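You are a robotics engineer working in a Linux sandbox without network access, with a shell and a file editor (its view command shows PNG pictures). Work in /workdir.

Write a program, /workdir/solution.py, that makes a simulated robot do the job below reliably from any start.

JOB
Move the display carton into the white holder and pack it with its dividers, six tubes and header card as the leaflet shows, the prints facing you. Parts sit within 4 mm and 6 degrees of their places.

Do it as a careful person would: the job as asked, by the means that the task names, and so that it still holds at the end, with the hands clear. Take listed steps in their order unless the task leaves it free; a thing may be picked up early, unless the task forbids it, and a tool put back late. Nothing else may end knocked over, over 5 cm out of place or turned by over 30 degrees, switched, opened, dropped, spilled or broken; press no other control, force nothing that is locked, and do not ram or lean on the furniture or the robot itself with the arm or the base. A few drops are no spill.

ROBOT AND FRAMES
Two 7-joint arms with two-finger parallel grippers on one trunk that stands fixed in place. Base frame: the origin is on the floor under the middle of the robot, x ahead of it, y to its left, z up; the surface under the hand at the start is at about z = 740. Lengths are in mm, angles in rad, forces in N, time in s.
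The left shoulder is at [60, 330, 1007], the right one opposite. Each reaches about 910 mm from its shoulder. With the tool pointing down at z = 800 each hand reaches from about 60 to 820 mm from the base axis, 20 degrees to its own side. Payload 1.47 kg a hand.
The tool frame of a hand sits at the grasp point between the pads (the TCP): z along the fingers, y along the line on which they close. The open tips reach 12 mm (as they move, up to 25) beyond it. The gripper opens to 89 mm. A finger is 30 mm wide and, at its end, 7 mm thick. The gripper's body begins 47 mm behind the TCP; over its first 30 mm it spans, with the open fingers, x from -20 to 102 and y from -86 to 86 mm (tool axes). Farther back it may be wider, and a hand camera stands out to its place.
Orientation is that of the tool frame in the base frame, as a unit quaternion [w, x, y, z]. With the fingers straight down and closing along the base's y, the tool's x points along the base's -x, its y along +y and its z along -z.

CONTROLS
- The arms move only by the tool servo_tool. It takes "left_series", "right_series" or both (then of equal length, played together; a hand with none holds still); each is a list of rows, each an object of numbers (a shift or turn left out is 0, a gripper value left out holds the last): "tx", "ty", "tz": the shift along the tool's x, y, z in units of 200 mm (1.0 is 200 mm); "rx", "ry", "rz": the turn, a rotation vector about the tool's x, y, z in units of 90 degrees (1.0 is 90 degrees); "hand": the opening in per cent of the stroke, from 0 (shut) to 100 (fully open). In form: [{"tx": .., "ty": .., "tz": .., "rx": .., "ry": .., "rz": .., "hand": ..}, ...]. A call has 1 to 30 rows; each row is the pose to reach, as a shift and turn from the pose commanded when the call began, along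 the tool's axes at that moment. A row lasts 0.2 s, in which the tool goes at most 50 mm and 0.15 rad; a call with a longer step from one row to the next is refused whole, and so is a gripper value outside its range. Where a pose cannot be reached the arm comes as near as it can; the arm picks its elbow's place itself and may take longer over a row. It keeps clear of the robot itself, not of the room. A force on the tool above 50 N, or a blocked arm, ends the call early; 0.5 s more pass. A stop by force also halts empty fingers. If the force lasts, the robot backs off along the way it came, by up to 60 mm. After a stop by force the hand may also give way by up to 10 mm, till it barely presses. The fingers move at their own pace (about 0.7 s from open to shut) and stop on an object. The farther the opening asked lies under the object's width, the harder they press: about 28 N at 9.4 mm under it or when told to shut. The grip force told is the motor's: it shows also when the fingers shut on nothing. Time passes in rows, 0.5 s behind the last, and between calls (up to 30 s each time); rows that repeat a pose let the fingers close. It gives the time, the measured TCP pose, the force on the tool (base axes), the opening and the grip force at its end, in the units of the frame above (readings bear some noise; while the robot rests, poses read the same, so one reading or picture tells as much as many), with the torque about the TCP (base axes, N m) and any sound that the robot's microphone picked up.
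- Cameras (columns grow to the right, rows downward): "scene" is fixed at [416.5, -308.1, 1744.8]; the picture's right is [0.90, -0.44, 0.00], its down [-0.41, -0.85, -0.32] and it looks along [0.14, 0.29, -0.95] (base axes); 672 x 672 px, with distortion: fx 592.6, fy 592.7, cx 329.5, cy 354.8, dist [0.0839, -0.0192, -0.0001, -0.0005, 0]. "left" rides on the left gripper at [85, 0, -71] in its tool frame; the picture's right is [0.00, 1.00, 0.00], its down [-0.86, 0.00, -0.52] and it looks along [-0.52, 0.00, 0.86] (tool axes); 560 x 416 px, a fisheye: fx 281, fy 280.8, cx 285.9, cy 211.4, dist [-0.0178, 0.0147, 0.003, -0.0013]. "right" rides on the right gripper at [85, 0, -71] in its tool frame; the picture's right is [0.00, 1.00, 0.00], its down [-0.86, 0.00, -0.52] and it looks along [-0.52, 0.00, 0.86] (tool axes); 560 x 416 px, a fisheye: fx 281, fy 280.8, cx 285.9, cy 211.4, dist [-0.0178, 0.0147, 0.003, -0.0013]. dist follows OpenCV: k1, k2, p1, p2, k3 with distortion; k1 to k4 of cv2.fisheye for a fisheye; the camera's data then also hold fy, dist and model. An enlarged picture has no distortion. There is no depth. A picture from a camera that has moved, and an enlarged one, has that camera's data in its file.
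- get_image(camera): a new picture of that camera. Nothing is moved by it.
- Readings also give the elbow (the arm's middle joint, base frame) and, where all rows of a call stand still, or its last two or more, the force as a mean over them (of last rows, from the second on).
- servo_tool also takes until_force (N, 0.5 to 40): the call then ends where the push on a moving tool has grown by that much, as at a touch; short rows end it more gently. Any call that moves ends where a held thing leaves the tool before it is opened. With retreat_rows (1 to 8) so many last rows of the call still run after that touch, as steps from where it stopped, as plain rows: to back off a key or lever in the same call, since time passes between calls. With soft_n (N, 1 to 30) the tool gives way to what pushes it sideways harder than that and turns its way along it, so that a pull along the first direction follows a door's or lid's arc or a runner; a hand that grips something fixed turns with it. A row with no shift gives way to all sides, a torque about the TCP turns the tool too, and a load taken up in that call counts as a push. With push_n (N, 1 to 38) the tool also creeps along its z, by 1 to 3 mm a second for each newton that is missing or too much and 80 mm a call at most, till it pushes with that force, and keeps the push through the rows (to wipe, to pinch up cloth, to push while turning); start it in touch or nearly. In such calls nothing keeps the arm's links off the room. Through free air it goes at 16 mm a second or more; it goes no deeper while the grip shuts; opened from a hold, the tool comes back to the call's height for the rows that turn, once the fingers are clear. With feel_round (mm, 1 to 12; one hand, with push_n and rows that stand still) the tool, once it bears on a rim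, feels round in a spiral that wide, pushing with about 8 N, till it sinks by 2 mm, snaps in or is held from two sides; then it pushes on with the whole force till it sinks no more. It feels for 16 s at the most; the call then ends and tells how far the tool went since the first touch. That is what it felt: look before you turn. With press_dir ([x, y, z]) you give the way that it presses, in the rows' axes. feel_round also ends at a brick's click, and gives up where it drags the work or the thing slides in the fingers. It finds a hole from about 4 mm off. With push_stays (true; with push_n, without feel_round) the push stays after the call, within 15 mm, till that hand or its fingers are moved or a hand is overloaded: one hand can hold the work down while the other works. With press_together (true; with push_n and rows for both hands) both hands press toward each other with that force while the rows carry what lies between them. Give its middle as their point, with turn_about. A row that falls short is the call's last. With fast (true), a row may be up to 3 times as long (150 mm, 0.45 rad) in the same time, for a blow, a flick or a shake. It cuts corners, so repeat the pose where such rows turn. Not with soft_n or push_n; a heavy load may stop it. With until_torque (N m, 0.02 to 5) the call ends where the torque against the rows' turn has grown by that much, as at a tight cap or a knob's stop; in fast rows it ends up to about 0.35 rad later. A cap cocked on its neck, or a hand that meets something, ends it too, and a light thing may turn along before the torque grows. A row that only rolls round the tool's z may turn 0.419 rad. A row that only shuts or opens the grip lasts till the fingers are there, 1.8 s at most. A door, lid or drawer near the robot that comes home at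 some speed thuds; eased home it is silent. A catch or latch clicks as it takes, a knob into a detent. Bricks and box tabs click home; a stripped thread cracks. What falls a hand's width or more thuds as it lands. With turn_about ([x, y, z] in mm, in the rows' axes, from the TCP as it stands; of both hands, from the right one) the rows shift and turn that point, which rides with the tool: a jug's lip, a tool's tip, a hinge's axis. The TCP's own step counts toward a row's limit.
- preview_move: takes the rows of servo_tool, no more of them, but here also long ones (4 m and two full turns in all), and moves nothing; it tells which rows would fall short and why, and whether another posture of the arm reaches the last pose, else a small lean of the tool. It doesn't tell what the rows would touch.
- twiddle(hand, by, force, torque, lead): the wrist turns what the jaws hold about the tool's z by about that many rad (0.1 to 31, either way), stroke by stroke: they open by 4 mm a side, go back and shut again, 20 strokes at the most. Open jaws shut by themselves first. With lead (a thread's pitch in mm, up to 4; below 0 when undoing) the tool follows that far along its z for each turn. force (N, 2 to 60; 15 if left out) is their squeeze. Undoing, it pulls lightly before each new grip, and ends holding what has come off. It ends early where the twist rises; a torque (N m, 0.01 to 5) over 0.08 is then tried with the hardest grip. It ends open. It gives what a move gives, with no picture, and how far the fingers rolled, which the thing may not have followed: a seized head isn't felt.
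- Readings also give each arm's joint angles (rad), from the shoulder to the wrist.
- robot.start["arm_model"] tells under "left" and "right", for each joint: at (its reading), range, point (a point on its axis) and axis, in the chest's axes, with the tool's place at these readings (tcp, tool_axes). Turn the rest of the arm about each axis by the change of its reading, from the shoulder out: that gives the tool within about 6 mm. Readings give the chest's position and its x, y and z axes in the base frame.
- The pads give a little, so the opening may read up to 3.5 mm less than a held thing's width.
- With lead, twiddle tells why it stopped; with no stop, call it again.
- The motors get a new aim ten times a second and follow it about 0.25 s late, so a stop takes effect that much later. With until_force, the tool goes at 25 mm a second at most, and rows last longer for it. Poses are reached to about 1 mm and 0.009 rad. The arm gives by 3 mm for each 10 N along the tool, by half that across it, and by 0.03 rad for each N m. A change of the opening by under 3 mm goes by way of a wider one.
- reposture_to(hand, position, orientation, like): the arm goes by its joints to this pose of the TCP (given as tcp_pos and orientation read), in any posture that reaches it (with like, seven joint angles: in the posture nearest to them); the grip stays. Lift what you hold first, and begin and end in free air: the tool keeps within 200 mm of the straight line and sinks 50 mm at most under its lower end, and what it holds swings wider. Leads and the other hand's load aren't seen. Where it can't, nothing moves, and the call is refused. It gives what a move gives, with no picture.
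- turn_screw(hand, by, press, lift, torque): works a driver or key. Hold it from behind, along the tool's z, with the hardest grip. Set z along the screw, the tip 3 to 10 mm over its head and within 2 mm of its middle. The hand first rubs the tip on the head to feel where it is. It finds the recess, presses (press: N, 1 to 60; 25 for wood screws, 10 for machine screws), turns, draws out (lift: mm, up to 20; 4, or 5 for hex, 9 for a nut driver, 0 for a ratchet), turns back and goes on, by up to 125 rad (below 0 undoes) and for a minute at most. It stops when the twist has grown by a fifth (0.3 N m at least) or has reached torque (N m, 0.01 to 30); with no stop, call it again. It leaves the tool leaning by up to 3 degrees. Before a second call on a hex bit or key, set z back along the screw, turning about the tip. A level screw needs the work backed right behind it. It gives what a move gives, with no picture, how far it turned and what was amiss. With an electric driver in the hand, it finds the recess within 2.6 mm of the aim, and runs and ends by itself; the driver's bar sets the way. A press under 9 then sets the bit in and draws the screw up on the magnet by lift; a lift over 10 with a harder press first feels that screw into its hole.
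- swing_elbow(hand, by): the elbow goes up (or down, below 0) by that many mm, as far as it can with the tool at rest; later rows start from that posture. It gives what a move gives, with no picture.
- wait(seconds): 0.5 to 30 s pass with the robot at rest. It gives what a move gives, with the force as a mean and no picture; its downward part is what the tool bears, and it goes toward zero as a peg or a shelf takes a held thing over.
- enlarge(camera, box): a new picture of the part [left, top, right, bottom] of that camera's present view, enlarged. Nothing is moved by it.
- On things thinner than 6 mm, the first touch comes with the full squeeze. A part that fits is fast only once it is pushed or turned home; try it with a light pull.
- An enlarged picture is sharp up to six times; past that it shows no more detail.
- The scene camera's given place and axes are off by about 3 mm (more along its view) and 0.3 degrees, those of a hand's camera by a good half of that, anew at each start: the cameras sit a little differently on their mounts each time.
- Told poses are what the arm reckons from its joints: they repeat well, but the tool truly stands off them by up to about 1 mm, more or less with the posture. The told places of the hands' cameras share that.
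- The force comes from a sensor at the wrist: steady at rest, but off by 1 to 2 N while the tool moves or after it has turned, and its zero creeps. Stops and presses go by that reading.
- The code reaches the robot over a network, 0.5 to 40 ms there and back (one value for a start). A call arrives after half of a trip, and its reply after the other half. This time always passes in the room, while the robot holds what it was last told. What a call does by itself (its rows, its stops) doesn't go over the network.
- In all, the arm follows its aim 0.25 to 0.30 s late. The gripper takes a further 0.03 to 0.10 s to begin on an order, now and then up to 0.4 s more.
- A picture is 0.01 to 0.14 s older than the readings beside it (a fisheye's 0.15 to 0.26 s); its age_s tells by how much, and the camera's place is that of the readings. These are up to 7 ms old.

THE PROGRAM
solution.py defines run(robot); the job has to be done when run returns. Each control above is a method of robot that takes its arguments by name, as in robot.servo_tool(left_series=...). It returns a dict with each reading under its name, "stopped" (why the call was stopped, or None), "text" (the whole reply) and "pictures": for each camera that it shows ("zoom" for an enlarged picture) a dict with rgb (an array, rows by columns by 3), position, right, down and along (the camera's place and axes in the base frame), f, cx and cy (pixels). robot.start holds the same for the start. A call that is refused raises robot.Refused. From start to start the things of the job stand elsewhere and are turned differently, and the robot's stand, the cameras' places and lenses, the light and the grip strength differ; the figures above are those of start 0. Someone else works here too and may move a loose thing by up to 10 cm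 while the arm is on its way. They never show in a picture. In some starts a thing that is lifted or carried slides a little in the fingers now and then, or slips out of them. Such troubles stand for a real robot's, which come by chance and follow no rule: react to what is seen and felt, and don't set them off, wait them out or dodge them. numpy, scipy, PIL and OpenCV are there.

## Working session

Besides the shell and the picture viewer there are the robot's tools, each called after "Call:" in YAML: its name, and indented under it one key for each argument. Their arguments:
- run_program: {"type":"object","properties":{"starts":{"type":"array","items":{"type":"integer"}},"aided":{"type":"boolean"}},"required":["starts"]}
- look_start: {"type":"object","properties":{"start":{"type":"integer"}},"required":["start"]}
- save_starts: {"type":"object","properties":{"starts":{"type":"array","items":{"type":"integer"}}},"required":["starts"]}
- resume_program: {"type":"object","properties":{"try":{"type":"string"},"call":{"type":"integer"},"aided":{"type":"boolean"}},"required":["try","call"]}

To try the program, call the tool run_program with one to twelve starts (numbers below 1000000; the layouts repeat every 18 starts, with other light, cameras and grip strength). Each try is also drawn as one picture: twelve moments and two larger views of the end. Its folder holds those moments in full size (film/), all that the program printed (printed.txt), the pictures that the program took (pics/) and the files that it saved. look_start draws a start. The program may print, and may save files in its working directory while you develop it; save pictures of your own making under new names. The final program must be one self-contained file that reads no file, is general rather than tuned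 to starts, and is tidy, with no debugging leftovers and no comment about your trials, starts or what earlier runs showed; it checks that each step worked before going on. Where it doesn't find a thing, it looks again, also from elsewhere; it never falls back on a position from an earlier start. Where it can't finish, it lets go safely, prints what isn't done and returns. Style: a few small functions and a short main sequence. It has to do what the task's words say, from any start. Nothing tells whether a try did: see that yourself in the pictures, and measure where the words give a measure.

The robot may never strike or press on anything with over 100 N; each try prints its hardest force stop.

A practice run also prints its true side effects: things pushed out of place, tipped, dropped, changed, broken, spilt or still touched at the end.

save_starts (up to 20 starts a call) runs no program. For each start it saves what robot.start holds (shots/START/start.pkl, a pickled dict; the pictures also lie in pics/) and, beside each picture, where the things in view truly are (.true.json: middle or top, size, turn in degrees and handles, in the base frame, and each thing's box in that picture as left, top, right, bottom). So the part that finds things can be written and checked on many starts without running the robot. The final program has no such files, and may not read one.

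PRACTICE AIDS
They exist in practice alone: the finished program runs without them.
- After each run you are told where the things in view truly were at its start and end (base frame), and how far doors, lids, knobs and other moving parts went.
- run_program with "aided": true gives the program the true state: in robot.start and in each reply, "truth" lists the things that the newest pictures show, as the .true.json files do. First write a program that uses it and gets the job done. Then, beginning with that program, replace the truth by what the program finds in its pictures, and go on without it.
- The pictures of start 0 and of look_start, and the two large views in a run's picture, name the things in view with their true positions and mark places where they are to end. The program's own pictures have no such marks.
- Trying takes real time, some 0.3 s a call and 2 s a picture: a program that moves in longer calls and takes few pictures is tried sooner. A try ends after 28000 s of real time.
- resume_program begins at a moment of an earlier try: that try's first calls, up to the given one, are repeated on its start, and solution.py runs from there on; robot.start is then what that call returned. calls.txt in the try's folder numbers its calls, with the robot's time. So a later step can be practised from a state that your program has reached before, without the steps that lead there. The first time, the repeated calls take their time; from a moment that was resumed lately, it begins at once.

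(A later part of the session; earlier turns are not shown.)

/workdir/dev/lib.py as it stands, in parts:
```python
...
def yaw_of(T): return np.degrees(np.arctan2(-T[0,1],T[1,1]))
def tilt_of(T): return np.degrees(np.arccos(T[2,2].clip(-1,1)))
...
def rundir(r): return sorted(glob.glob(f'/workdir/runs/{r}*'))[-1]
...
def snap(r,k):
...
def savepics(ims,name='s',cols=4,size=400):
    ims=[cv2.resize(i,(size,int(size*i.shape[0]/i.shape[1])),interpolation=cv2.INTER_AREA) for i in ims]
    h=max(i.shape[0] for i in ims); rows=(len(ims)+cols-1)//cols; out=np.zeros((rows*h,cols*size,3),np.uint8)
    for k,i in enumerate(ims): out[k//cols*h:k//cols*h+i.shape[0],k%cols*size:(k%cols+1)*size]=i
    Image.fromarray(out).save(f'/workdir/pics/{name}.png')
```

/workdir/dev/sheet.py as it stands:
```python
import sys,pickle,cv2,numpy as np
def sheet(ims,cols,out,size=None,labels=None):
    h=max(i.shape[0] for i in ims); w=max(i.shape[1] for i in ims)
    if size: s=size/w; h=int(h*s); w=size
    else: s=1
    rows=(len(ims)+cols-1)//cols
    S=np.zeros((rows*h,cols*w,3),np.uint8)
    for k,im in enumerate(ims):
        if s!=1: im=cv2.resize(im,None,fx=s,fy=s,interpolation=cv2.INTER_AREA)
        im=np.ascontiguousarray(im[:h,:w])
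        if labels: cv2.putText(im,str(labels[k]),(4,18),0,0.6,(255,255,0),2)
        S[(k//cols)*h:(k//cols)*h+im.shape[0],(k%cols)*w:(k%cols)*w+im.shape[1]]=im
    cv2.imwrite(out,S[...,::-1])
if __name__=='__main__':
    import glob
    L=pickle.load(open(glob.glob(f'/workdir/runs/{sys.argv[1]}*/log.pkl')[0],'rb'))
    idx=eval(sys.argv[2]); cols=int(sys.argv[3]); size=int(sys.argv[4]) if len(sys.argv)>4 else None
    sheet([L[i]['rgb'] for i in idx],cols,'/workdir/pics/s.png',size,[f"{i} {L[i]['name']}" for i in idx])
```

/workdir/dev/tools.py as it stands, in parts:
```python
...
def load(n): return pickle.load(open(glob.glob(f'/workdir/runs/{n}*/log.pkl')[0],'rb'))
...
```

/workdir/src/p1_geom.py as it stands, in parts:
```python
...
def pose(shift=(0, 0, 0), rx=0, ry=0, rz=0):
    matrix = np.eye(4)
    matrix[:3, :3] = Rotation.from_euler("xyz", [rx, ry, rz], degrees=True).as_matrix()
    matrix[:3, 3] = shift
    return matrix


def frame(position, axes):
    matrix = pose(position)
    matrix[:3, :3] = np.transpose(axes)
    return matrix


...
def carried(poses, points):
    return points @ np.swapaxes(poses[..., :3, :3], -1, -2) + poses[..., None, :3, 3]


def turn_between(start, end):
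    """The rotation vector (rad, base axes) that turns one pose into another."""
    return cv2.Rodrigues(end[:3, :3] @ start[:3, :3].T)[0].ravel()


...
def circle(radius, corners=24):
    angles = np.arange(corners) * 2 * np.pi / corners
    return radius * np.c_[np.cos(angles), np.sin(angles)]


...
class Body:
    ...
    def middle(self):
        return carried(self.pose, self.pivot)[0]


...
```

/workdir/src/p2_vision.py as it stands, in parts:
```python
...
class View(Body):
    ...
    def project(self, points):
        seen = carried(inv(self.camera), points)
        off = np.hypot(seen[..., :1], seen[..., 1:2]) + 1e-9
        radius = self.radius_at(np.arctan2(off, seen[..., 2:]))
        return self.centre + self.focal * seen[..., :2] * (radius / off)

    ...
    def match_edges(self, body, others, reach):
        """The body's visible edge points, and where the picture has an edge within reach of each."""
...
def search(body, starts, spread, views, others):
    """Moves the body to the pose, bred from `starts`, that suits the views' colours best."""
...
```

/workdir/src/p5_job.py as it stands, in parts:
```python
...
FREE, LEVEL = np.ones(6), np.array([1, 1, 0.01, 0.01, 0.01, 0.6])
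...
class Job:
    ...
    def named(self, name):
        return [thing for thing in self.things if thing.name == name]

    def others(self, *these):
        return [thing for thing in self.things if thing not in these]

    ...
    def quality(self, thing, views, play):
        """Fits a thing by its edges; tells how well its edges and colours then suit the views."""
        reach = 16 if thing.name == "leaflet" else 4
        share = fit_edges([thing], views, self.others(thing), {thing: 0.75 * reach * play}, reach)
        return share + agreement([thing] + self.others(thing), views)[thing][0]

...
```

View /workdir/pics/s.png

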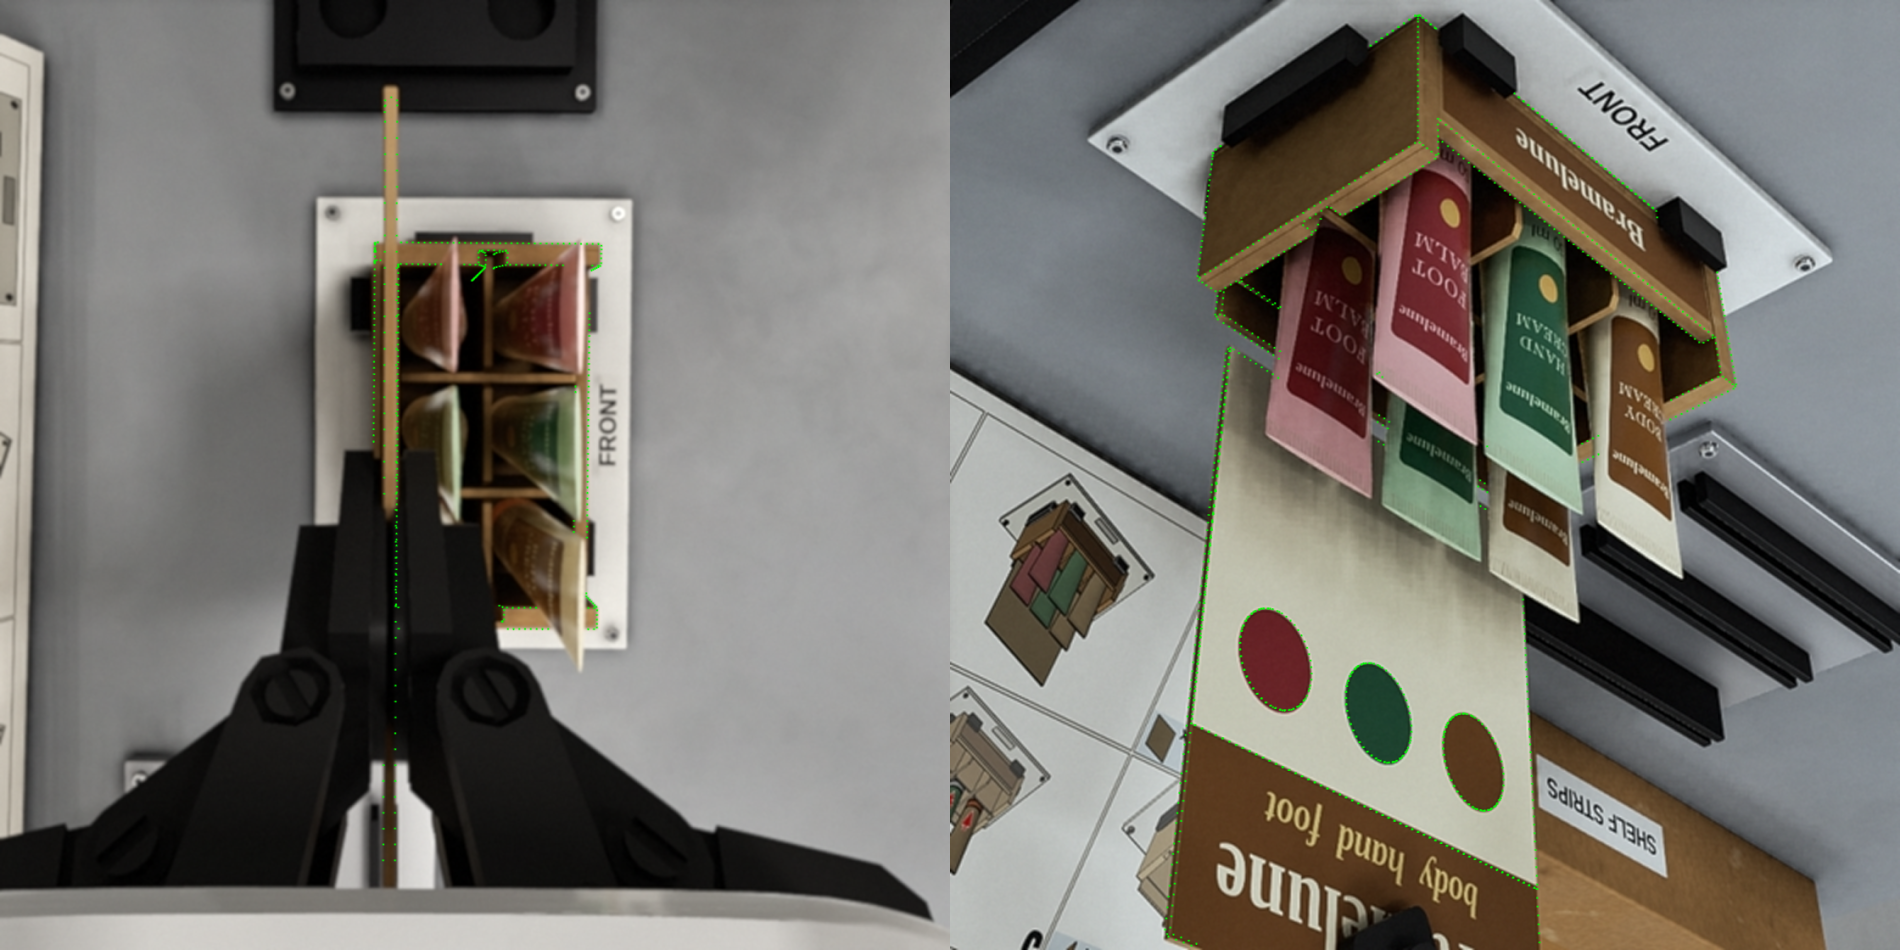

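```bash
cd /workdir/dev; cat > t21.py <<'EOF'
exec(open('/workdir/dev/lib.py').read())
C=pickle.load(open(rundir(sys.argv[1])+'/calls.pkl','rb'))
def T_(r,s):
    w,x,y,z=r[s+'_orientation']; return frame(r[s+'_tcp_pos'],Rotation.from_quat([x,y,z,w]).as_matrix().T)
cmd={}; E=[]; a,b=map(int,sys.argv[2:4])
for n,(name,kw,r) in enumerate(C,1):
    if name=='reposture_to':
        s=kw['hand']; w,x,y,z=kw['orientation']; cmd[s]=frame(kw['position'],Rotation.from_quat([x,y,z,w]).as_matrix().T); d=np.zeros(3)
    elif name=='servo_tool':
        s='left' if 'left_series' in kw else 'right'; row=kw[s+'_series'][-1]
        if cmd.get(s) is None: continue
        D=pose([200*row.get(k,0) for k in('tx','ty','tz')]); D[:3,:3]=Rotation.from_rotvec([np.pi/2*row.get(k,0) for k in('rx','ry','rz')]).as_matrix()
        d=(cmd[s]@D-cmd[s])[:3,3]; cmd[s]=cmd[s]@D
        if r['stopped']:
            if a<=n<=b: print(n,r['text'][:900])
            cmd[s]=None; continue
    else: continue
    M=T_(r,s); e=np.r_[(M-cmd[s])[:3,3],np.degrees(turn_between(cmd[s],M))]
    if a<=n<=b: print(n,name[:5],s[0],d.round(1),'err',e,'F',r[s+'_wrist_force'])
EOF
python t21.py 010 18 112 | cut -c1-170; python t21.py 010 577 592
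```

```text
18 servo r [0. 0. 0.] err [ 0.28  0.09  0.15 -0.14 -0.06 -0.03] F [0.1, 0.0, 0.7]
19 repos r [0. 0. 0.] err [-0.33  0.58  0.19  0.09  0.05  0.21] F [0.7, -0.5, 1.2]
20 repos r [0. 0. 0.] err [ 0.26 -0.74  0.17  0.09 -0.08 -0.13] F [0.7, -0.4, 1.2]
25 servo r [  0.    0.1 -10.2] err [-0.46  0.02 -0.45  0.02 -0.1   0.09] F [0.8, -0.2, 1.4]
26 servo r [  0.6  -0.8 -65.4] err [-0.08  0.49  0.03 -0.06 -0.12  0.32] F [0.2, -0.1, 0.1]
27 servo r [0. 0. 0.] err [-0.38  0.39 -0.07 -0.    0.04 -0.04] F [0.0, 0.4, 0.6]
28 servo r [-0. -0. 76.] err [ 0.06 -0.21 -0.47 -0.    0.04 -0.04] F [0.3, 0.1, -0.5]
29 repos r [0. 0. 0.] err [ 0.6  -0.21 -0.1   0.18 -0.05 -0.11] F [-0.3, 0.1, -0.8]
32 servo r [-1.  -1.9 -0.3] err [-0.41 -0.21  0.08  0.21  0.05 -0.13] F [-0.7, 0.5, -0.7]
33 servo r [  1.1  -0.3 -78.2] err [ 0.32  0.78  3.47  0.08 -0.01 -0.22] F [-1.2, -0.7, 5.3]
34 servo r [0. 0. 0.] err [ 0.32  0.68  3.57  0.16  0.07 -0.14] F [0.0, -0.2, 0.2]
35 servo r [-0.1  0.2 74.7] err [ 0.02  0.27  0.01  0.16  0.07 -0.14] F [0.1, -0.1, -0.3]
38 repos r [0. 0. 0.] err [ 0.56  0.54 -0.99  0.01  0.11 -0.1 ] F [0.1, -0.1, -0.1]
39 repos r [0. 0. 0.] err [ 0.28  0.19 -0.35  0.   -0.39  0.  ] F [-0.3, 0.0, -0.4]
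40 servo r [0. 0. 0.] err [ 0.48  0.29 -0.35 -0.15 -0.33 -0.  ] F [-0.3, -0.1, -0.5]
41 servo l [0. 0. 0.] err [ 0.08 -0.09  0.05 -0.13  0.17 -0.05] F [0.2, -0.3, -0.6]
42 repos l [0. 0. 0.] err [-0.11 -0.21 -0.13  0.23  0.18 -0.05] F [-0.4, -0.7, -2.1]
43 repos l [0. 0. 0.] err [-0.04 -0.57 -0.2  -0.19  0.08 -0.16] F [0.0, -0.1, -1.2]
44 repos l [0. 0. 0.] err [-0.34  0.43  0.67 -0.28  0.   -0.01] F [0.0, -0.1, -1.2]
45 repos l [0. 0. 0.] err [-0.27 -0.03  0.77 -0.21  0.07 -0.  ] F [0.2, -0.9, -1.2]
50 servo l [  0.    2.6 -10.8] err [ 0.11 -0.2   0.64 -0.04 -0.11  0.1 ] F [0.1, 0.0, -1.2]
51 servo l [ -0.5   0.2 -65.9] err [-0.27 -0.18  0.01 -0.1   0.13  0.11] F [0.3, 0.1, 0.2]
52 servo l [0. 0. 0.] err [-3.17 -0.28 -0.29  0.06  1.27  0.2 ] F [-7.8, 0.7, 3.5]
53 servo l [-1.7  0.1 76. ] err [ 0.5   0.24  0.43 -0.1   0.13  0.11] F [0.0, 0.3, 0.2]
54 repos l [0. 0. 0.] err [ 0.34  0.2   0.9  -0.09 -0.09 -0.06] F [0.1, 0.3, 0.3]
55 repos l [0. 0. 0.] err [ 0.06 -0.42 -0.1  -0.03 -0.17  0.02] F [-0.1, -0.3, -0.1]
56 repos l [0. 0. 0.] err [ 0.1   0.33 -0.46 -0.11 -0.1   0.02] F [0.2, 0.5, -0.4]
59 servo l [-1.4  0.8 -1.6] err [-0.34  0.04 -0.1   0.02 -0.21  0.19] F [0.0, 0.1, 0.1]
60 servo l [  0.2   0.3 -78.4] err [ 0.31 -0.23  2.55 -0.02  0.   -0.13] F [-0.7, 0.7, 3.0]
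61 servo l [0. 0. 0.] err [ 0.11 -0.13  0.45 -0.02  0.   -0.13] F [0.5, 0.0, 0.0]
62 servo l [-0.  -0.  75.4] err [-0.09  0.19  0.3  -0.18  0.   -0.13] F [0.2, 0.1, -0.3]
65 servo l [0. 0. 0.] err [-0.09  0.39  0.   -0.02  0.   -0.13] F [0.4, -0.3, -0.2]
66 repos l [0. 0. 0.] err [ 0.05  0.32  0.78 -0.07 -0.01 -0.03] F [0.4, 0.3, 0.0]
71 servo l [  0.9   2.7 -10.8] err [-0.22 -0.24  0.27  0.02 -0.02  0.31] F [0.2, 0.0, 0.1]
72 servo l [  0.3   0.5 -65.5] err [-0.08 -0.16 -0.33  0.03  0.06  0.16] F [0.3, 0.0, -0.3]
73 servo l [0. 0. 0.] err [-0.88 -0.26 -0.23  0.03  0.38  0.16] F [-2.3, 0.1, 0.7]
74 servo l [-0.5  0.  76. ] err [-0.08  0.    0.27  0.03  0.06  0.08] F [0.1, -0.2, -0.1]
75 repos l [0. 0. 0.] err [-0.04 -0.23  0.08 -0.02  0.07  0.02] F [0.3, -0.3, -0.1]
76 repos l [0. 0. 0.] err [-0.04 -0.49 -0.8  -0.01  0.08  0.02] F [0.3, 0.0, -0.3]
77 repos l [0. 0. 0.] err [-0.19 -0.87  0.12  0.25  0.02 -0.15] F [0.2, -0.2, -0.4]
78 repos l [0. 0. 0.] err [ 0.27 -0.36  0.28  0.13  0.01 -0.15] F [-0.1, -0.3, -0.2]
79 repos l [0. 0. 0.] err [ 0.26  0.27  0.08  0.12 -0.   -0.15] F [0.3, -0.8, -0.4]
82 servo l [-4.3 -1.6 -0.2] err [-0.55  0.59 -0.74  0.05 -0.09 -0.03] F [-0.1, 0.0, -1.0]
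85 servo l [-0.3  0.8 -0.9] err [ 0.06 -0.14 -0.34  0.1  -0.27  0.1 ] F [0.3, -0.1, -0.5]
86 servo l [ -1.    0.6 -78.4] err [ 1.05 -0.54  2.86 -0.2  -0.35  0.24] F [-1.4, 0.4, 4.1]
87 servo l [0. 0. 0.] err [-0.25 -0.54 -0.14  0.26 -0.12  0.24] F [0.2, -0.1, 0.3]
88 servo l [ 0.2  0.3 74.8] err [-0.3  -0.08 -0.1   0.26 -0.12  0.24] F [0.1, 0.3, 0.1]
91 repos l [0. 0. 0.] err [-0.05  0.04  0.36  0.06 -0.03  0.11] F [-0.2, 0.3, 0.9]
96 servo l [  1.3  -1.9 -10.8] err [-0.09 -0.74 -0.03 -0.08 -0.06 -0.07] F [-0.3, -0.3, 0.1]
97 servo l [ -0.    0.9 -65.6] err [ 0.12 -0.24  0.08 -0.23 -0.08 -0.09] F [-0.1, 0.2, -0.2]
98 servo l [0. 0. 0.] err [-0.38 -0.24 -0.02 -0.15 -0.   -0.09] F [-1.9, 0.5, 0.0]
99 servo l [ 0.  -0.2 76. ] err [ 0.02 -0.05 -0.22 -0.23 -0.08 -0.09] F [0.0, 0.1, -0.4]
100 repos l [0. 0. 0.] err [ 0.2   0.52  0.27 -0.09 -0.01  0.08] F [-0.1, 0.1, -0.1]
101 repos l [0. 0. 0.] err [ 0.04  0.17 -0.41 -0.1   0.16  0.06] F [0.1, -0.1, -0.4]
102 repos l [0. 0. 0.] err [-0.17  0.02  0.31 -0.07 -0.02 -0.23] F [0.0, 0.2, -0.9]
103 repos l [0. 0. 0.] err [-0.   -0.17 -0.03 -0.08 -0.02 -0.23] F [0.0, 0.0, -0.8]
104 repos l [0. 0. 0.] err [ 0.94  0.02  0.26 -0.21 -0.03 -0.24] F [-0.3, 0.4, -0.9]
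107 servo l [ 0.4 -1.4  0.2] err [-0.25 -0.02 -0.7   0.06  0.3   0.12] F [-0.2, 0.3, -0.7]
108 servo l [  1.6  -0.  -77. ] err [-0.34  0.01  0.02  0.25 -0.07  0.01] F [0.0, 0.1, -0.2]
109 servo l [0. 0. 0.] err [-0.34  0.01  0.22  0.13 -0.07  0.01] F [-0.1, -0.2, -0.1]
110 servo l [ 0.1  0.2 77.1] err [-0.22 -0.16  0.4   0.13 -0.07  0.01] F [0.0, -0.2, -0.5]
577 servo l [  0.5   1.4 -10.8] err [ 0.44 -0.48  3.18 -0.07  0.03  0.02] F [-0.3, 0.1, -0.1]
578 servo l [ -0.4   0.8 -27.8] err [-0.02 -0.01 -0.33  0.04  0.01  0.27] F [0.0, 0.1, 0.4]
579 servo l [0. 0. 0.] err [-2.02 -0.11 -0.33 -0.06  1.13  0.39] F [-3.6, 0.7, 1.7]
580 servo l [-0.7 -0.  36. ] err [-0.01  0.13 -0.72  0.02  0.14  0.15] F [0.3, -0.4, -0.5]
581 repos l [0. 0. 0.] err [ 0.09 -0.18  0.49  0.01  0.01 -0.02] F [-0.2, 0.4, 0.1]
582 repos l [0. 0. 0.] err [ 0.7  -0.03 -2.65 -0.07  0.22  0.04] F [0.8, -0.5, -0.7]
583 repos l [0. 0. 0.] err [ 0.49  0.94  0.21 -0.    0.05 -0.22] F [0.4, -0.1, 0.5]
584 repos l [0. 0. 0.] err [-0.23  0.4   1.22  0.01 -0.14 -0.15] F [0.2, -0.3, 0.0]
587 servo l [-1.5  1.6 -3.1] err [ 0.05  0.42  0.3  -0.03 -0.03  0.18] F [0.0, 0.1, 0.3]
590 servo l [ 0.  -1.4  1.2] err [-0.49  0.2  -0.05  0.26 -0.26 -0.09] F [0.0, 0.2, 0.0]
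591 time_s: 969.9
left_tcp_pos: [650.0, -89.5, 970.0]
left_orientation: [0.192, 0.683, -0.68, 0.184]
left_wrist_force: [-0.3, 0.2, 1.9]
left_ft_torque: [0.02, 0.03, -0.02]
left_finger_gap: 2.2
left_grip_force: 20.8
left_joint angles: [0.445, 0.74, 0.068, 1.105, 0.489, 1.087, -1.26]
left_elbow: [272.0, 225.1, 1188.0]
right_tcp_pos: [383.6, -378.3, 1095.2]
right_orientation: [0.081, -0.407, 0.909, 0.036]
right_wrist_force: [-0.6, 0.4, -0.4]
right_ft_torque: [-0.03, -0.05, -0.09]
right_finger_gap: 87.8
right_grip_force: 0.0
right_joint angles: [-0.288, -0.583, 0.017, 2.229, 0.171, 1.419, 2.009]
right_elbow: [-51.9, -296.0, 1279.9]
left joints allow a turn about the tool's z of: [1.92, -4.363]
chest position: [-0.1, 0.1, 1007.0]
chest axes: [[1.0, 0.0, 0.0], [0.0, 1.0, 0.0], [0.0, 0.0, 1.0]]
stopped in row 16 (left hand): the force on the tool changed by as much as was asked; the commanded pose 
```

```bash
cd /workdir/dev; python - <<'EOF'
import pickle,numpy as np
C=pickle.load(open('/workdir/runs/010_start57/calls.pkl','rb'))
for n in range(584,604):
    name,kw,r=C[n-1]
    h=[(t['centre'],t['yaw'],t['tilt'],t['foot_top_z']) for t in (r.get('truth') or []) if 'header' in t['name'] or 'carton' in t['name']]
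    print(n,name[:5],r.get('left_tcp_pos'),r.get('left_wrist_force'),r.get('left_ft_torque'),h if name=='enlarge' else '')
print(C[590][2]['text'][800:])
EOF
ls ../runs/007_start9; grep -n -i -A14 "header" ../runs/007_start9/solution.py | tail -40
```

```text
584 repos [649.7, -89.8, 1000.4] [0.2, -0.3, 0.0] [0.04, 0.02, -0.01] 
585 enlar None None None [([606.0, -99.0, 779.0], -90.0, 0, [746.0, 812.0]), ([650.0, -100.0, 915.0], -90.0, 0, [830.0, 1000.0])]
586 enlar None None None [([606.0, -99.0, 779.0], -90.0, 0, [746.0, 812.0]), ([650.0, -100.0, 915.0], -90.0, 0, [830.0, 1000.0])]
587 servo [648.5, -88.2, 996.4] [0.0, 0.1, 0.3] [0.01, 0.0, 0.01] 
588 enlar None None None [([606.0, -99.0, 779.0], -90.0, 0, [746.0, 812.0]), ([648.0, -99.0, 911.0], -89.0, 0, [826.0, 997.0])]
589 enlar None None None [([606.0, -99.0, 779.0], -90.0, 0, [746.0, 812.0]), ([648.0, -99.0, 911.0], -89.0, 0, [826.0, 997.0])]
590 servo [648.0, -89.8, 997.3] [0.0, 0.2, 0.0] [-0.01, 0.0, 0.0] 
591 servo [650.0, -89.5, 970.0] [-0.3, 0.2, 1.9] [0.02, 0.03, -0.02] 
592 servo [648.5, -90.2, 997.1] [0.2, 0.1, 0.4] [0.01, 0.01, 0.01] 
593 enlar None None None [([606.0, -99.0, 779.0], -90.0, 0, [746.0, 812.0]), ([648.0, -103.0, 912.0], -90.0, 1, [826.0, 999.0])]
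594 enlar None None None [([606.0, -99.0, 779.0], -90.0, 0, [746.0, 812.0]), ([648.0, -103.0, 912.0], -90.0, 1, [826.0, 999.0])]
595 servo [648.7, -90.0, 996.2] [0.3, -0.3, -0.1] [0.04, 0.04, -0.01] 
596 servo [650.0, -88.7, 970.2] [-0.3, 0.8, 1.5] [-0.1, 0.05, -0.03] 
597 servo [649.1, -90.0, 995.9] [0.1, 0.2, -0.4] [-0.04, 0.0, -0.01] 
598 enlar None None None [([607.0, -99.0, 779.0], -90.0, 0, [746.0, 812.0]), ([649.0, -101.0, 911.0], -90.0, 1, [825.0, 997.0])]
599 enlar None None None [([607.0, -99.0, 779.0], -90.0, 0, [746.0, 812.0]), ([649.0, -101.0, 911.0], -90.0, 1, [825.0, 997.0])]
600 servo [648.0, -90.7, 996.0] [0.1, 0.4, -0.2] [-0.05, 0.02, -0.02] 
601 servo [649.1, -89.6, 970.0] [0.4, -0.3, 1.9] [-0.04, 0.06, -0.1] 
602 servo [648.3, -90.6, 994.1] [0.0, -0.2, -0.2] [0.02, -0.01, 0.0] 
603 servo [648.4, -90.9, 972.3] [-0.1, 0.0, 0.4] [0.01, 0.0, 0.01] 
ed in row 16 (left hand): the force on the tool changed by as much as was asked; the commanded pose now lies on the row's line, as far along as the tool got
calls.txt
film
film.png
log.pkl
pics
printed.txt
solution.py
116:        repo(b,h,up(A,min(1010-A[2,3],210)) if name!='header' else up(A,70)); b.move(h,up(A,60)); b.move(h,up(A,30)); tr(h,name+' pre',key)
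117-        b.move(h,A,step=10,until_force=6)
118-        b.grip(h,0)
119-        b.move(h,up(A,10),step=5); b.move(h,up(A,30),step=10); b.move(h,up(A,lift)); tr(h,name+' held',key)
120-        repo(b,h,up(B,A[2,3]+lift-B[2,3])); b.move(h,up(B,pre+20)); b.move(h,up(B,pre)); tr(h,name+' over',key)
121-        b.move(h,up(B,-3),step=10,until_force=force); print(b.last['text'][:300].split('time_s')[0], b.T(h)[:3,3]-B[:3,3])
122-        b.grip(h,g1)
123-        b.move(h,up(B,40),step=15); b.move(h,up(B,110)); tr(h,name+' done',key)
124-    try:
125-        repo(b,'right',pose([350,-450,1050],down(120)))
126-        C=pose([365,105,740],Rz(119)); H=pose([606,0,746]); G=tool([42.4,0,38],down(-90))
127-        transfer('left','carton',C@G,H@G,40,30,190,30,'carton')
128-        G=tool([0,0,34],down(-90)); A=pose([700,270,746])@tool([0,0,34],Ry(-6)@down(-90))
129-        transfer('left','long',A,H@pose([-2,0,3])@G,11,14,200,60,'long')
130-        G=tool([0,0,32],down(-90))
--
140:        transfer('left','header',A,H@pose([43,0,3])@G,20,14,160,75,'header')
141-        repo(b,'left',pose([350,450,1050],down(-120)))
142-        zoom_at(b,'scene',np.array([606,0,800.]),130,'end')
143-    finally:
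144-        b.save()
```

```bash
cd /workdir/dev; cat > t20.py <<'EOF'
exec(open('/workdir/dev/lib.py').read())
ims=[]
for k in (34,44):
    job,b,V,s=snap('010',k); b.pose=s['after']; c=job.named('carton')[0]
    for v in V:
        for y in (68,-68):
            u=v.project(carried(c.pose,np.array([41,y,54.])))[0].astype(int); h=40
            sc=6; x0,y0=np.clip(u-h,0,560-2*h)
            im=cv2.resize(v.rgb[y0:y0+2*h,x0:x0+2*h],None,fx=sc,fy=sc,interpolation=cv2.INTER_CUBIC)
            im=(255*(im/255.)**0.6).astype(np.uint8)
            m=v.match_edges(c,job.others(c),2)
            for p in v.project(carried(c.pose,m.points)): cv2.circle(im,tuple(np.round((p-(x0,y0)+.5)*sc-.5).astype(int)),1,(0,255,0),-1)
            ims.append(im)
savepics(ims,cols=4,size=480)
EOF
python t20.py
```

```text
(no output)
```

View /workdir/pics/s.png

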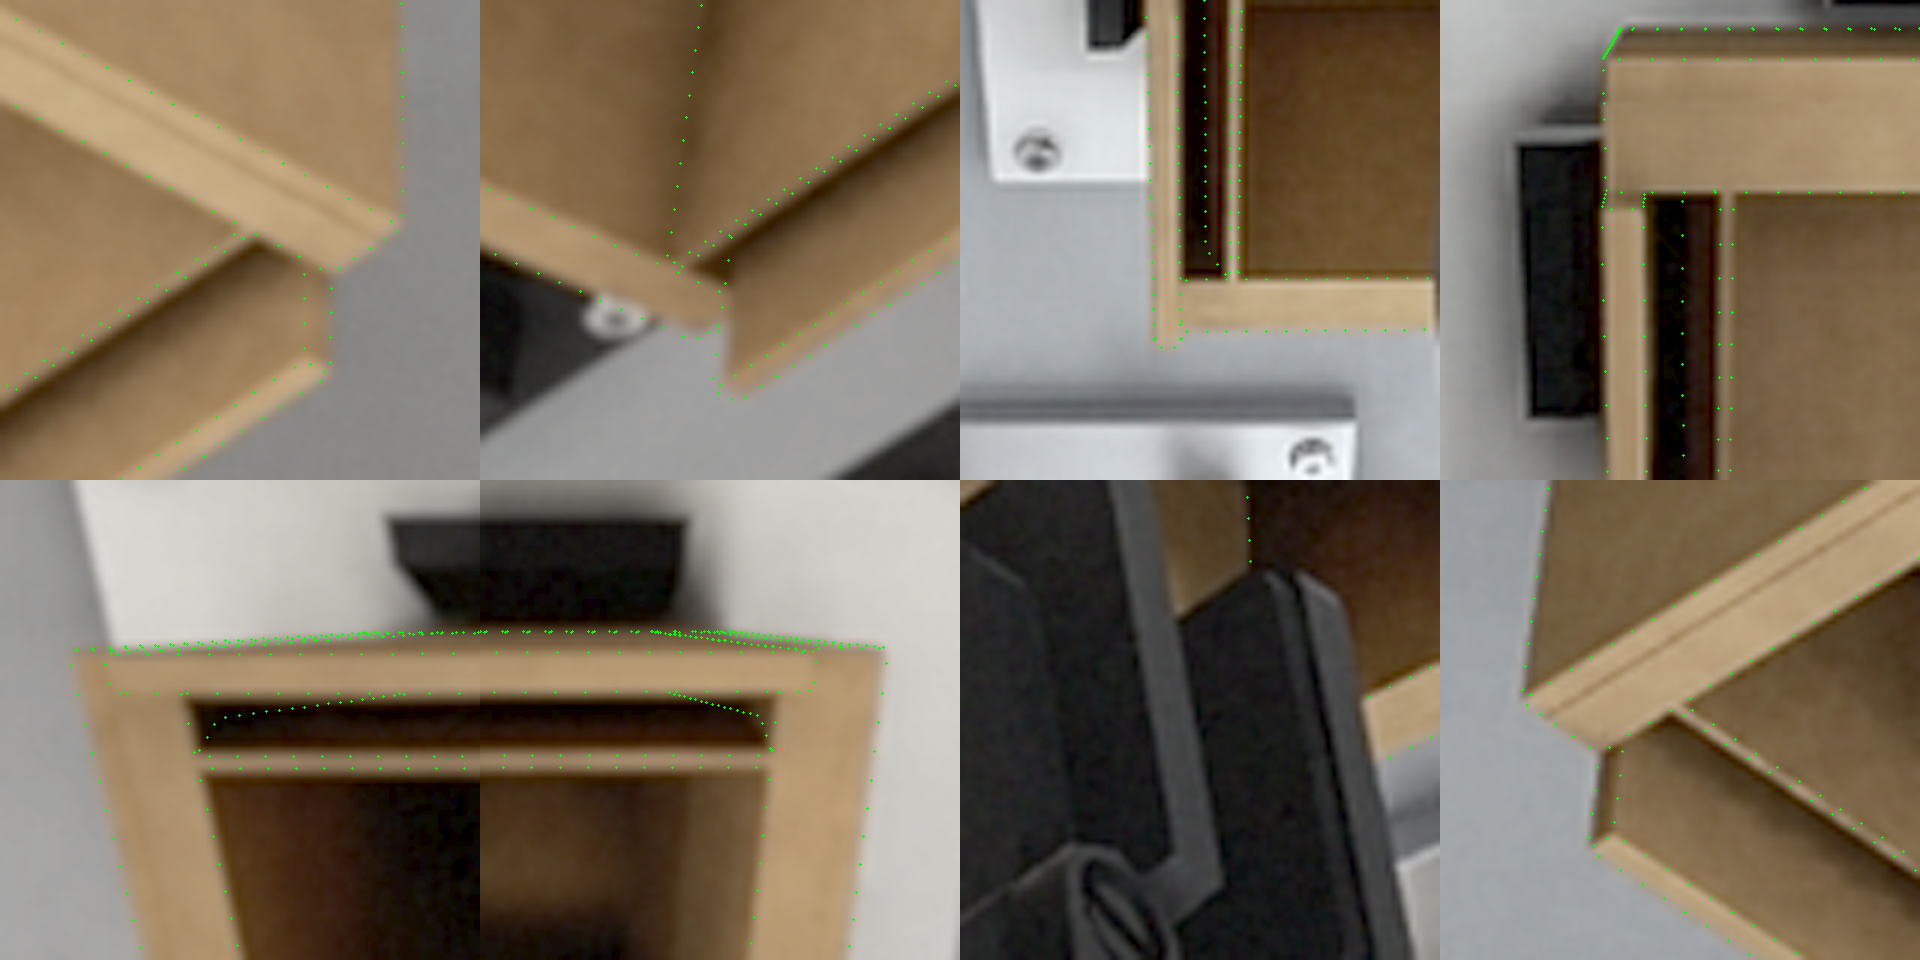

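```bash
cd /workdir/dev; cat > t22.py <<'EOF'
exec(open('/workdir/dev/lib.py').read())
S=pickle.load(open(rundir('010')+'/snaps.pkl','rb'))
def E(b,s):
    c=[t for t in s['truth'] if 'tube' in t['name']]
    if not c: return '-'
    t=min(c,key=lambda t:norm(t['centre']-b.middle)); e=b.middle-t['centre']
    return f"({e[0]:4.1f},{e[1]:4.1f},{e[2]:4.1f} y{(yaw_of(b.pose)-90-t['yaw']+90)%180-90:4.1f} t{tilt_of(b.pose)-t['tilt']:3.1f})"
for k,s in enumerate(S):
    if k<45 or 'tube' not in s['name'] or s['after'][2,3]>770 or k%int(sys.argv[2])!=int(sys.argv[1]): continue
    job,b,V,s=snap('010',k); p0=b.pose
    z=749.2 if norm(p0[:2,3]-(607,-98))<70 else 740
    flat=pose(np.r_[b.middle[:2],z],rz=yaw_of(p0)); o=[]
    b.pose=p0; q=job.quality(b,V,FREE); o.append(f"F {q:.2f}{E(b,s)}")
    b.pose=flat; q=job.quality(b,V,LEVEL); o.append(f"L {q:.2f}{E(b,s)}"); good=b.pose
    search(b,[flat],8*LEVEL,V,job.others(b)); q=job.quality(b,V,LEVEL); o.append(f"SL {q:.2f}{E(b,s)}")
    w=[]
    for d in (pose(rx=7),pose(ry=7),pose((0,8,0)),pose((0,0,10))):
        b.pose=good@d; w.append(f"{job.quality(b,V,LEVEL*0.01):.2f}")
    print(k,b.name[:3],'in' if z>745 else '  ',' '.join(o),' '.join(w),flush=True)
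EOF
export OMP_NUM_THREADS=1 OPENBLAS_NUM_THREADS=1; (python t22.py 0 2 > o0.txt &  python t22.py 1 2 > o1.txt; wait); sort -n o0.txt o1.txt
```

```text
45 cre    F 1.19( 0.0, 0.7,-4.0 y 1.3 t0.9) L 1.29( 0.0, 0.3, 0.0 y-0.4 t0.0) SL 1.29(-0.1, 0.2,-0.1 y-0.4 t0.3) 0.82 0.53 0.80 0.96
47 cre in F 1.17(-0.0,-1.4, 1.3 y 0.3 t0.7) L 1.14( 1.1, 1.0, 0.2 y 1.3 t0.0) SL 1.17( 1.1, 1.3, 0.3 y 1.4 t0.3) 0.93 0.67 0.85 1.18
48 cre in F 1.28(-2.5, 2.9, 0.4 y-0.2 t4.2) L 1.19(-1.2,-2.4, 0.2 y 1.9 t0.0) SL 1.39( 0.1, 1.8, 0.4 y-0.1 t0.2) 1.09 0.66 0.89 0.78
50 cre in F 1.21( 0.7,-0.2, 2.0 y-0.8 t1.0) L 1.12( 0.7, 0.3, 0.2 y-1.3 t0.0) SL 1.20( 0.4, 0.6, 0.2 y-1.5 t0.1) 0.97 0.68 0.99 1.03
51 gre    F 1.21( 1.9, 0.0, 1.5 y-2.3 t2.5) L 1.14(-0.4, 0.9, 0.0 y-0.1 t0.0) SL 1.17( 0.2, 1.1,-0.1 y 1.5 t0.1) 0.90 0.43 0.81 0.91
56 gre in F 1.12( 1.1, 1.5, 1.1 y-0.0 t0.3) L 1.08( 1.3, 1.5, 0.2 y-0.3 t0.0) SL 1.24( 0.8, 2.1, 0.1 y-0.2 t0.1) 0.92 0.46 0.98 1.04
57 pin    F 1.08( 0.7, 1.0,-0.4 y 0.3 t3.1) L 1.03( 2.5, 2.3, 0.0 y 3.2 t0.0) SL 1.18(-1.4, 0.4,-0.0 y-0.5 t0.2) 1.00 0.45 0.67 1.13
58 pin    F 1.22( 2.1, 2.6, 7.1 y-3.2 t2.1) L 1.10(-1.2, 1.3, 0.0 y-0.6 t0.0) SL 1.08(-1.5, 1.5, 0.2 y 1.1 t0.2) 0.81 0.43 0.86 0.80
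61 pin in F 1.11(-0.4, 4.6,-0.1 y-0.6 t2.1) L 1.12(-0.5, 4.6, 0.2 y-1.7 t0.0) SL 1.11(-1.3, 5.0, 0.2 y 0.1 t0.1) 0.70 0.40 0.85 0.78
62 pin in F 1.09(-1.3, 1.9, 1.2 y 0.3 t2.2) L 1.21(-0.5, 3.1, 0.2 y 0.1 t0.0) SL 1.22(-0.5, 3.0, 0.1 y-0.2 t0.1) 0.78 0.40 0.98 0.89
67 pin in F 1.17( 0.0, 4.3,-0.2 y-0.4 t2.2) L 1.13(-0.0, 4.1, 0.2 y-1.4 t0.0) SL 1.17(-0.4, 4.4, 0.2 y-0.6 t0.1) 0.70 0.45 0.87 0.81
68 pin in F 1.23(-2.9, 9.1, 2.9 y 0.4 t2.3) L 1.05(-2.8, 7.8, 0.2 y 0.4 t0.0) SL 1.17(-0.5, 4.2, 0.3 y 0.3 t0.2) 0.76 0.54 0.83 0.95
73 pin in F 1.09( 1.8, 0.1, 0.4 y-0.3 t1.0) L 1.10( 1.8, 0.7, 0.2 y-0.4 t0.0) SL 1.18( 0.9, 2.3, 0.1 y-0.5 t0.2) 0.81 0.47 0.88 0.98
74 pin in F 1.15( 0.4, 2.9,-0.1 y-2.1 t0.8) L 1.13( 0.1, 3.3, 0.2 y-0.5 t0.0) SL 1.15(-0.4, 3.7, 0.4 y 0.5 t0.1) 0.72 0.43 0.87 0.94
77 pin in F 1.19( 0.7, 1.3, 0.6 y 1.0 t2.1) L 1.11( 1.7, 0.7, 0.2 y 0.0 t0.0) SL 1.11( 1.7, 0.7, 0.2 y-0.0 t0.0) 0.77 0.45 0.93 0.92
78 cre    F 1.30( 0.9, 3.0,-2.1 y-0.4 t0.4) L 1.20( 0.4, 1.8,-0.0 y-0.5 t0.0) SL 1.22( 0.5, 1.9,-0.1 y-0.7 t0.1) 0.82 0.56 0.78 0.89
81 cre in F 1.16( 0.6, 1.2, 0.2 y 0.8 t0.2) L 1.15( 0.6, 1.1, 0.2 y 0.8 t0.0) SL 1.15( 0.6, 1.1, 0.2 y 0.8 t0.0) 0.86 0.58 0.83 1.15
82 cre in F 1.21( 1.5, 3.7,-1.5 y-0.7 t2.1) L 1.11( 1.4, 3.2, 0.2 y 0.6 t0.0) SL 1.17( 1.9, 4.0, 0.2 y 0.8 t0.0) 0.82 0.60 0.87 0.92
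85 cre in F 1.12( 0.6, 0.4, 1.1 y 0.8 t0.2) L 1.13( 0.5, 0.6, 0.2 y 0.8 t0.0) SL 1.14( 0.4, 0.6, 0.4 y 0.7 t0.0) 0.87 0.52 0.83 1.12
86 cre in F 1.22( 1.2, 3.2,-1.9 y 0.4 t1.1) L 1.18( 1.3, 3.0, 0.2 y 0.9 t0.0) SL 1.15( 1.3, 2.9, 0.2 y 0.6 t0.1) 0.77 0.61 0.87 1.00
89 cre in F 1.11( 1.4, 0.6, 1.1 y 1.2 t0.6) L 1.12( 1.2, 1.1, 0.2 y 1.4 t0.0) SL 1.12( 1.3, 1.2, 0.1 y 1.4 t0.0) 0.89 0.57 0.83 1.12
90 cre in F 1.31(-2.4, 3.7, 0.9 y 0.2 t3.9) L 1.17(-1.4,-2.8, 0.2 y 1.9 t0.0) SL 1.31( 0.3, 2.9, 0.2 y-0.3 t0.2) 1.07 0.69 0.85 0.79
93 cre in F 1.25(-0.6, 2.4, 0.0 y-2.4 t0.9) L 1.19(-0.1, 2.2, 0.2 y-2.4 t0.0) SL 1.24(-0.8, 3.2, 0.3 y-0.2 t0.2) 0.87 0.74 0.92 0.96
94 gre    F 1.17(-0.1, 2.4,-4.8 y 0.8 t2.5) L 1.02( 2.4, 1.0,-0.0 y 0.5 t0.0) SL 1.16(-0.8, 2.0,-0.0 y 2.5 t0.0) 0.82 0.41 0.97 1.04
95 gre    F 1.24( 3.1, 0.4, 8.7 y-2.9 t2.3) L 1.15(-0.5, 2.1, 0.0 y 0.5 t0.0) SL 1.15(-0.3, 2.7, 0.1 y 2.8 t0.2) 0.90 0.47 0.85 0.94
98 gre in F 1.15( 2.1, 0.6,-1.7 y-1.3 t1.3) L 0.91( 2.9, 7.6, 0.2 y-0.7 t0.0) SL 1.15(-0.0, 3.9, 0.3 y-0.2 t0.1) 0.72 0.64 0.89 0.61
99 gre in F 1.10( 0.0, 4.2, 0.1 y-1.1 t2.9) L 0.97( 0.8, 3.0, 0.2 y-1.9 t0.0) SL 1.05(-2.6, 7.9, 0.3 y-0.7 t0.1) 0.81 0.47 0.71 0.72
100 gre in F 1.19(-1.7, 6.3, 4.7 y 0.9 t2.4) L 1.10(-1.5, 6.6, 0.2 y-1.1 t0.0) SL 1.08(-1.6, 6.6, 0.2 y-1.0 t0.0) 0.84 0.42 0.79 1.02
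103 gre in F 1.07( 0.7, 1.2, 2.0 y-1.0 t0.7) L 1.06( 1.2,-0.1, 0.2 y-0.4 t0.0) SL 1.17(-0.0, 2.5, 0.2 y-1.3 t0.0) 0.93 0.43 0.84 0.85
104 gre in F 1.17(-0.0, 2.5, 2.2 y-0.1 t0.1) L 1.05(-0.4, 3.7, 0.2 y-1.0 t0.0) SL 1.08(-1.9, 6.1, 0.2 y-0.5 t0.1) 0.89 0.41 0.86 1.09
107 gre in F 1.11( 1.7, 0.1, 2.6 y-0.0 t0.4) L 1.05( 2.0,-0.2, 0.2 y-0.1 t0.0) SL 1.18( 0.6, 2.6, 0.2 y-0.8 t0.0) 0.93 0.43 0.83 0.90
108 gre in F 1.18( 0.2, 3.6, 2.4 y-0.6 t0.5) L 1.22( 0.2, 2.8, 0.2 y 0.8 t0.0) SL 1.14(-2.0, 6.9, 0.3 y 0.3 t0.2) 0.89 0.42 0.80 0.86
112 gre in F 1.16( 0.6, 0.9, 1.0 y 0.7 t2.0) L 1.04( 1.3,-0.2, 0.2 y 0.2 t0.0) SL 1.14( 0.8, 1.0, 0.2 y-0.3 t0.1) 0.96 0.41 0.75 0.82
113 pin    F 1.31( 1.6, 1.6, 0.0 y 1.4 t2.3) L 1.30( 0.9, 2.2, 0.0 y-0.0 t0.0) SL 1.35( 1.1, 2.5, 0.1 y 1.3 t0.0) 0.98 0.48 0.97 1.06
118 pin in F 1.17(-0.4, 2.7, 0.3 y-1.4 t0.7) L 1.15(-0.2, 3.0, 0.2 y-2.0 t0.0) SL 1.12(-1.5, 5.3, 0.4 y-2.1 t0.1) 0.84 0.47 0.80 0.85
119 pin in F 1.19(-1.8, 5.7, 3.2 y-0.8 t0.9) L 1.09(-2.4, 7.0, 0.2 y-1.0 t0.0) SL 1.10(-1.3, 5.1, 0.2 y-1.7 t0.1) 0.85 0.38 0.79 0.94
122 pin in F 1.15( 0.3, 1.7, 1.2 y-0.8 t0.8) L 1.15( 0.3, 2.1, 0.2 y-1.1 t0.0) SL 1.17( 0.1, 2.3, 0.2 y-1.1 t0.2) 0.93 0.35 0.80 0.95
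123 pin in F 1.19(-0.8, 4.3, 2.0 y-0.9 t0.3) L 1.18(-0.8, 3.9, 0.2 y 0.0 t0.0) SL 1.09(-1.5, 5.7, 0.2 y-1.1 t0.1) 0.86 0.36 0.80 0.90
127 pin in F 1.16(-0.7, 3.9, 0.8 y-1.3 t0.5) L 1.11(-0.3, 3.9, 0.2 y-1.7 t0.0) SL 1.09(-1.9, 6.8, 0.2 y-1.8 t0.2) 0.85 0.46 0.75 0.84
```

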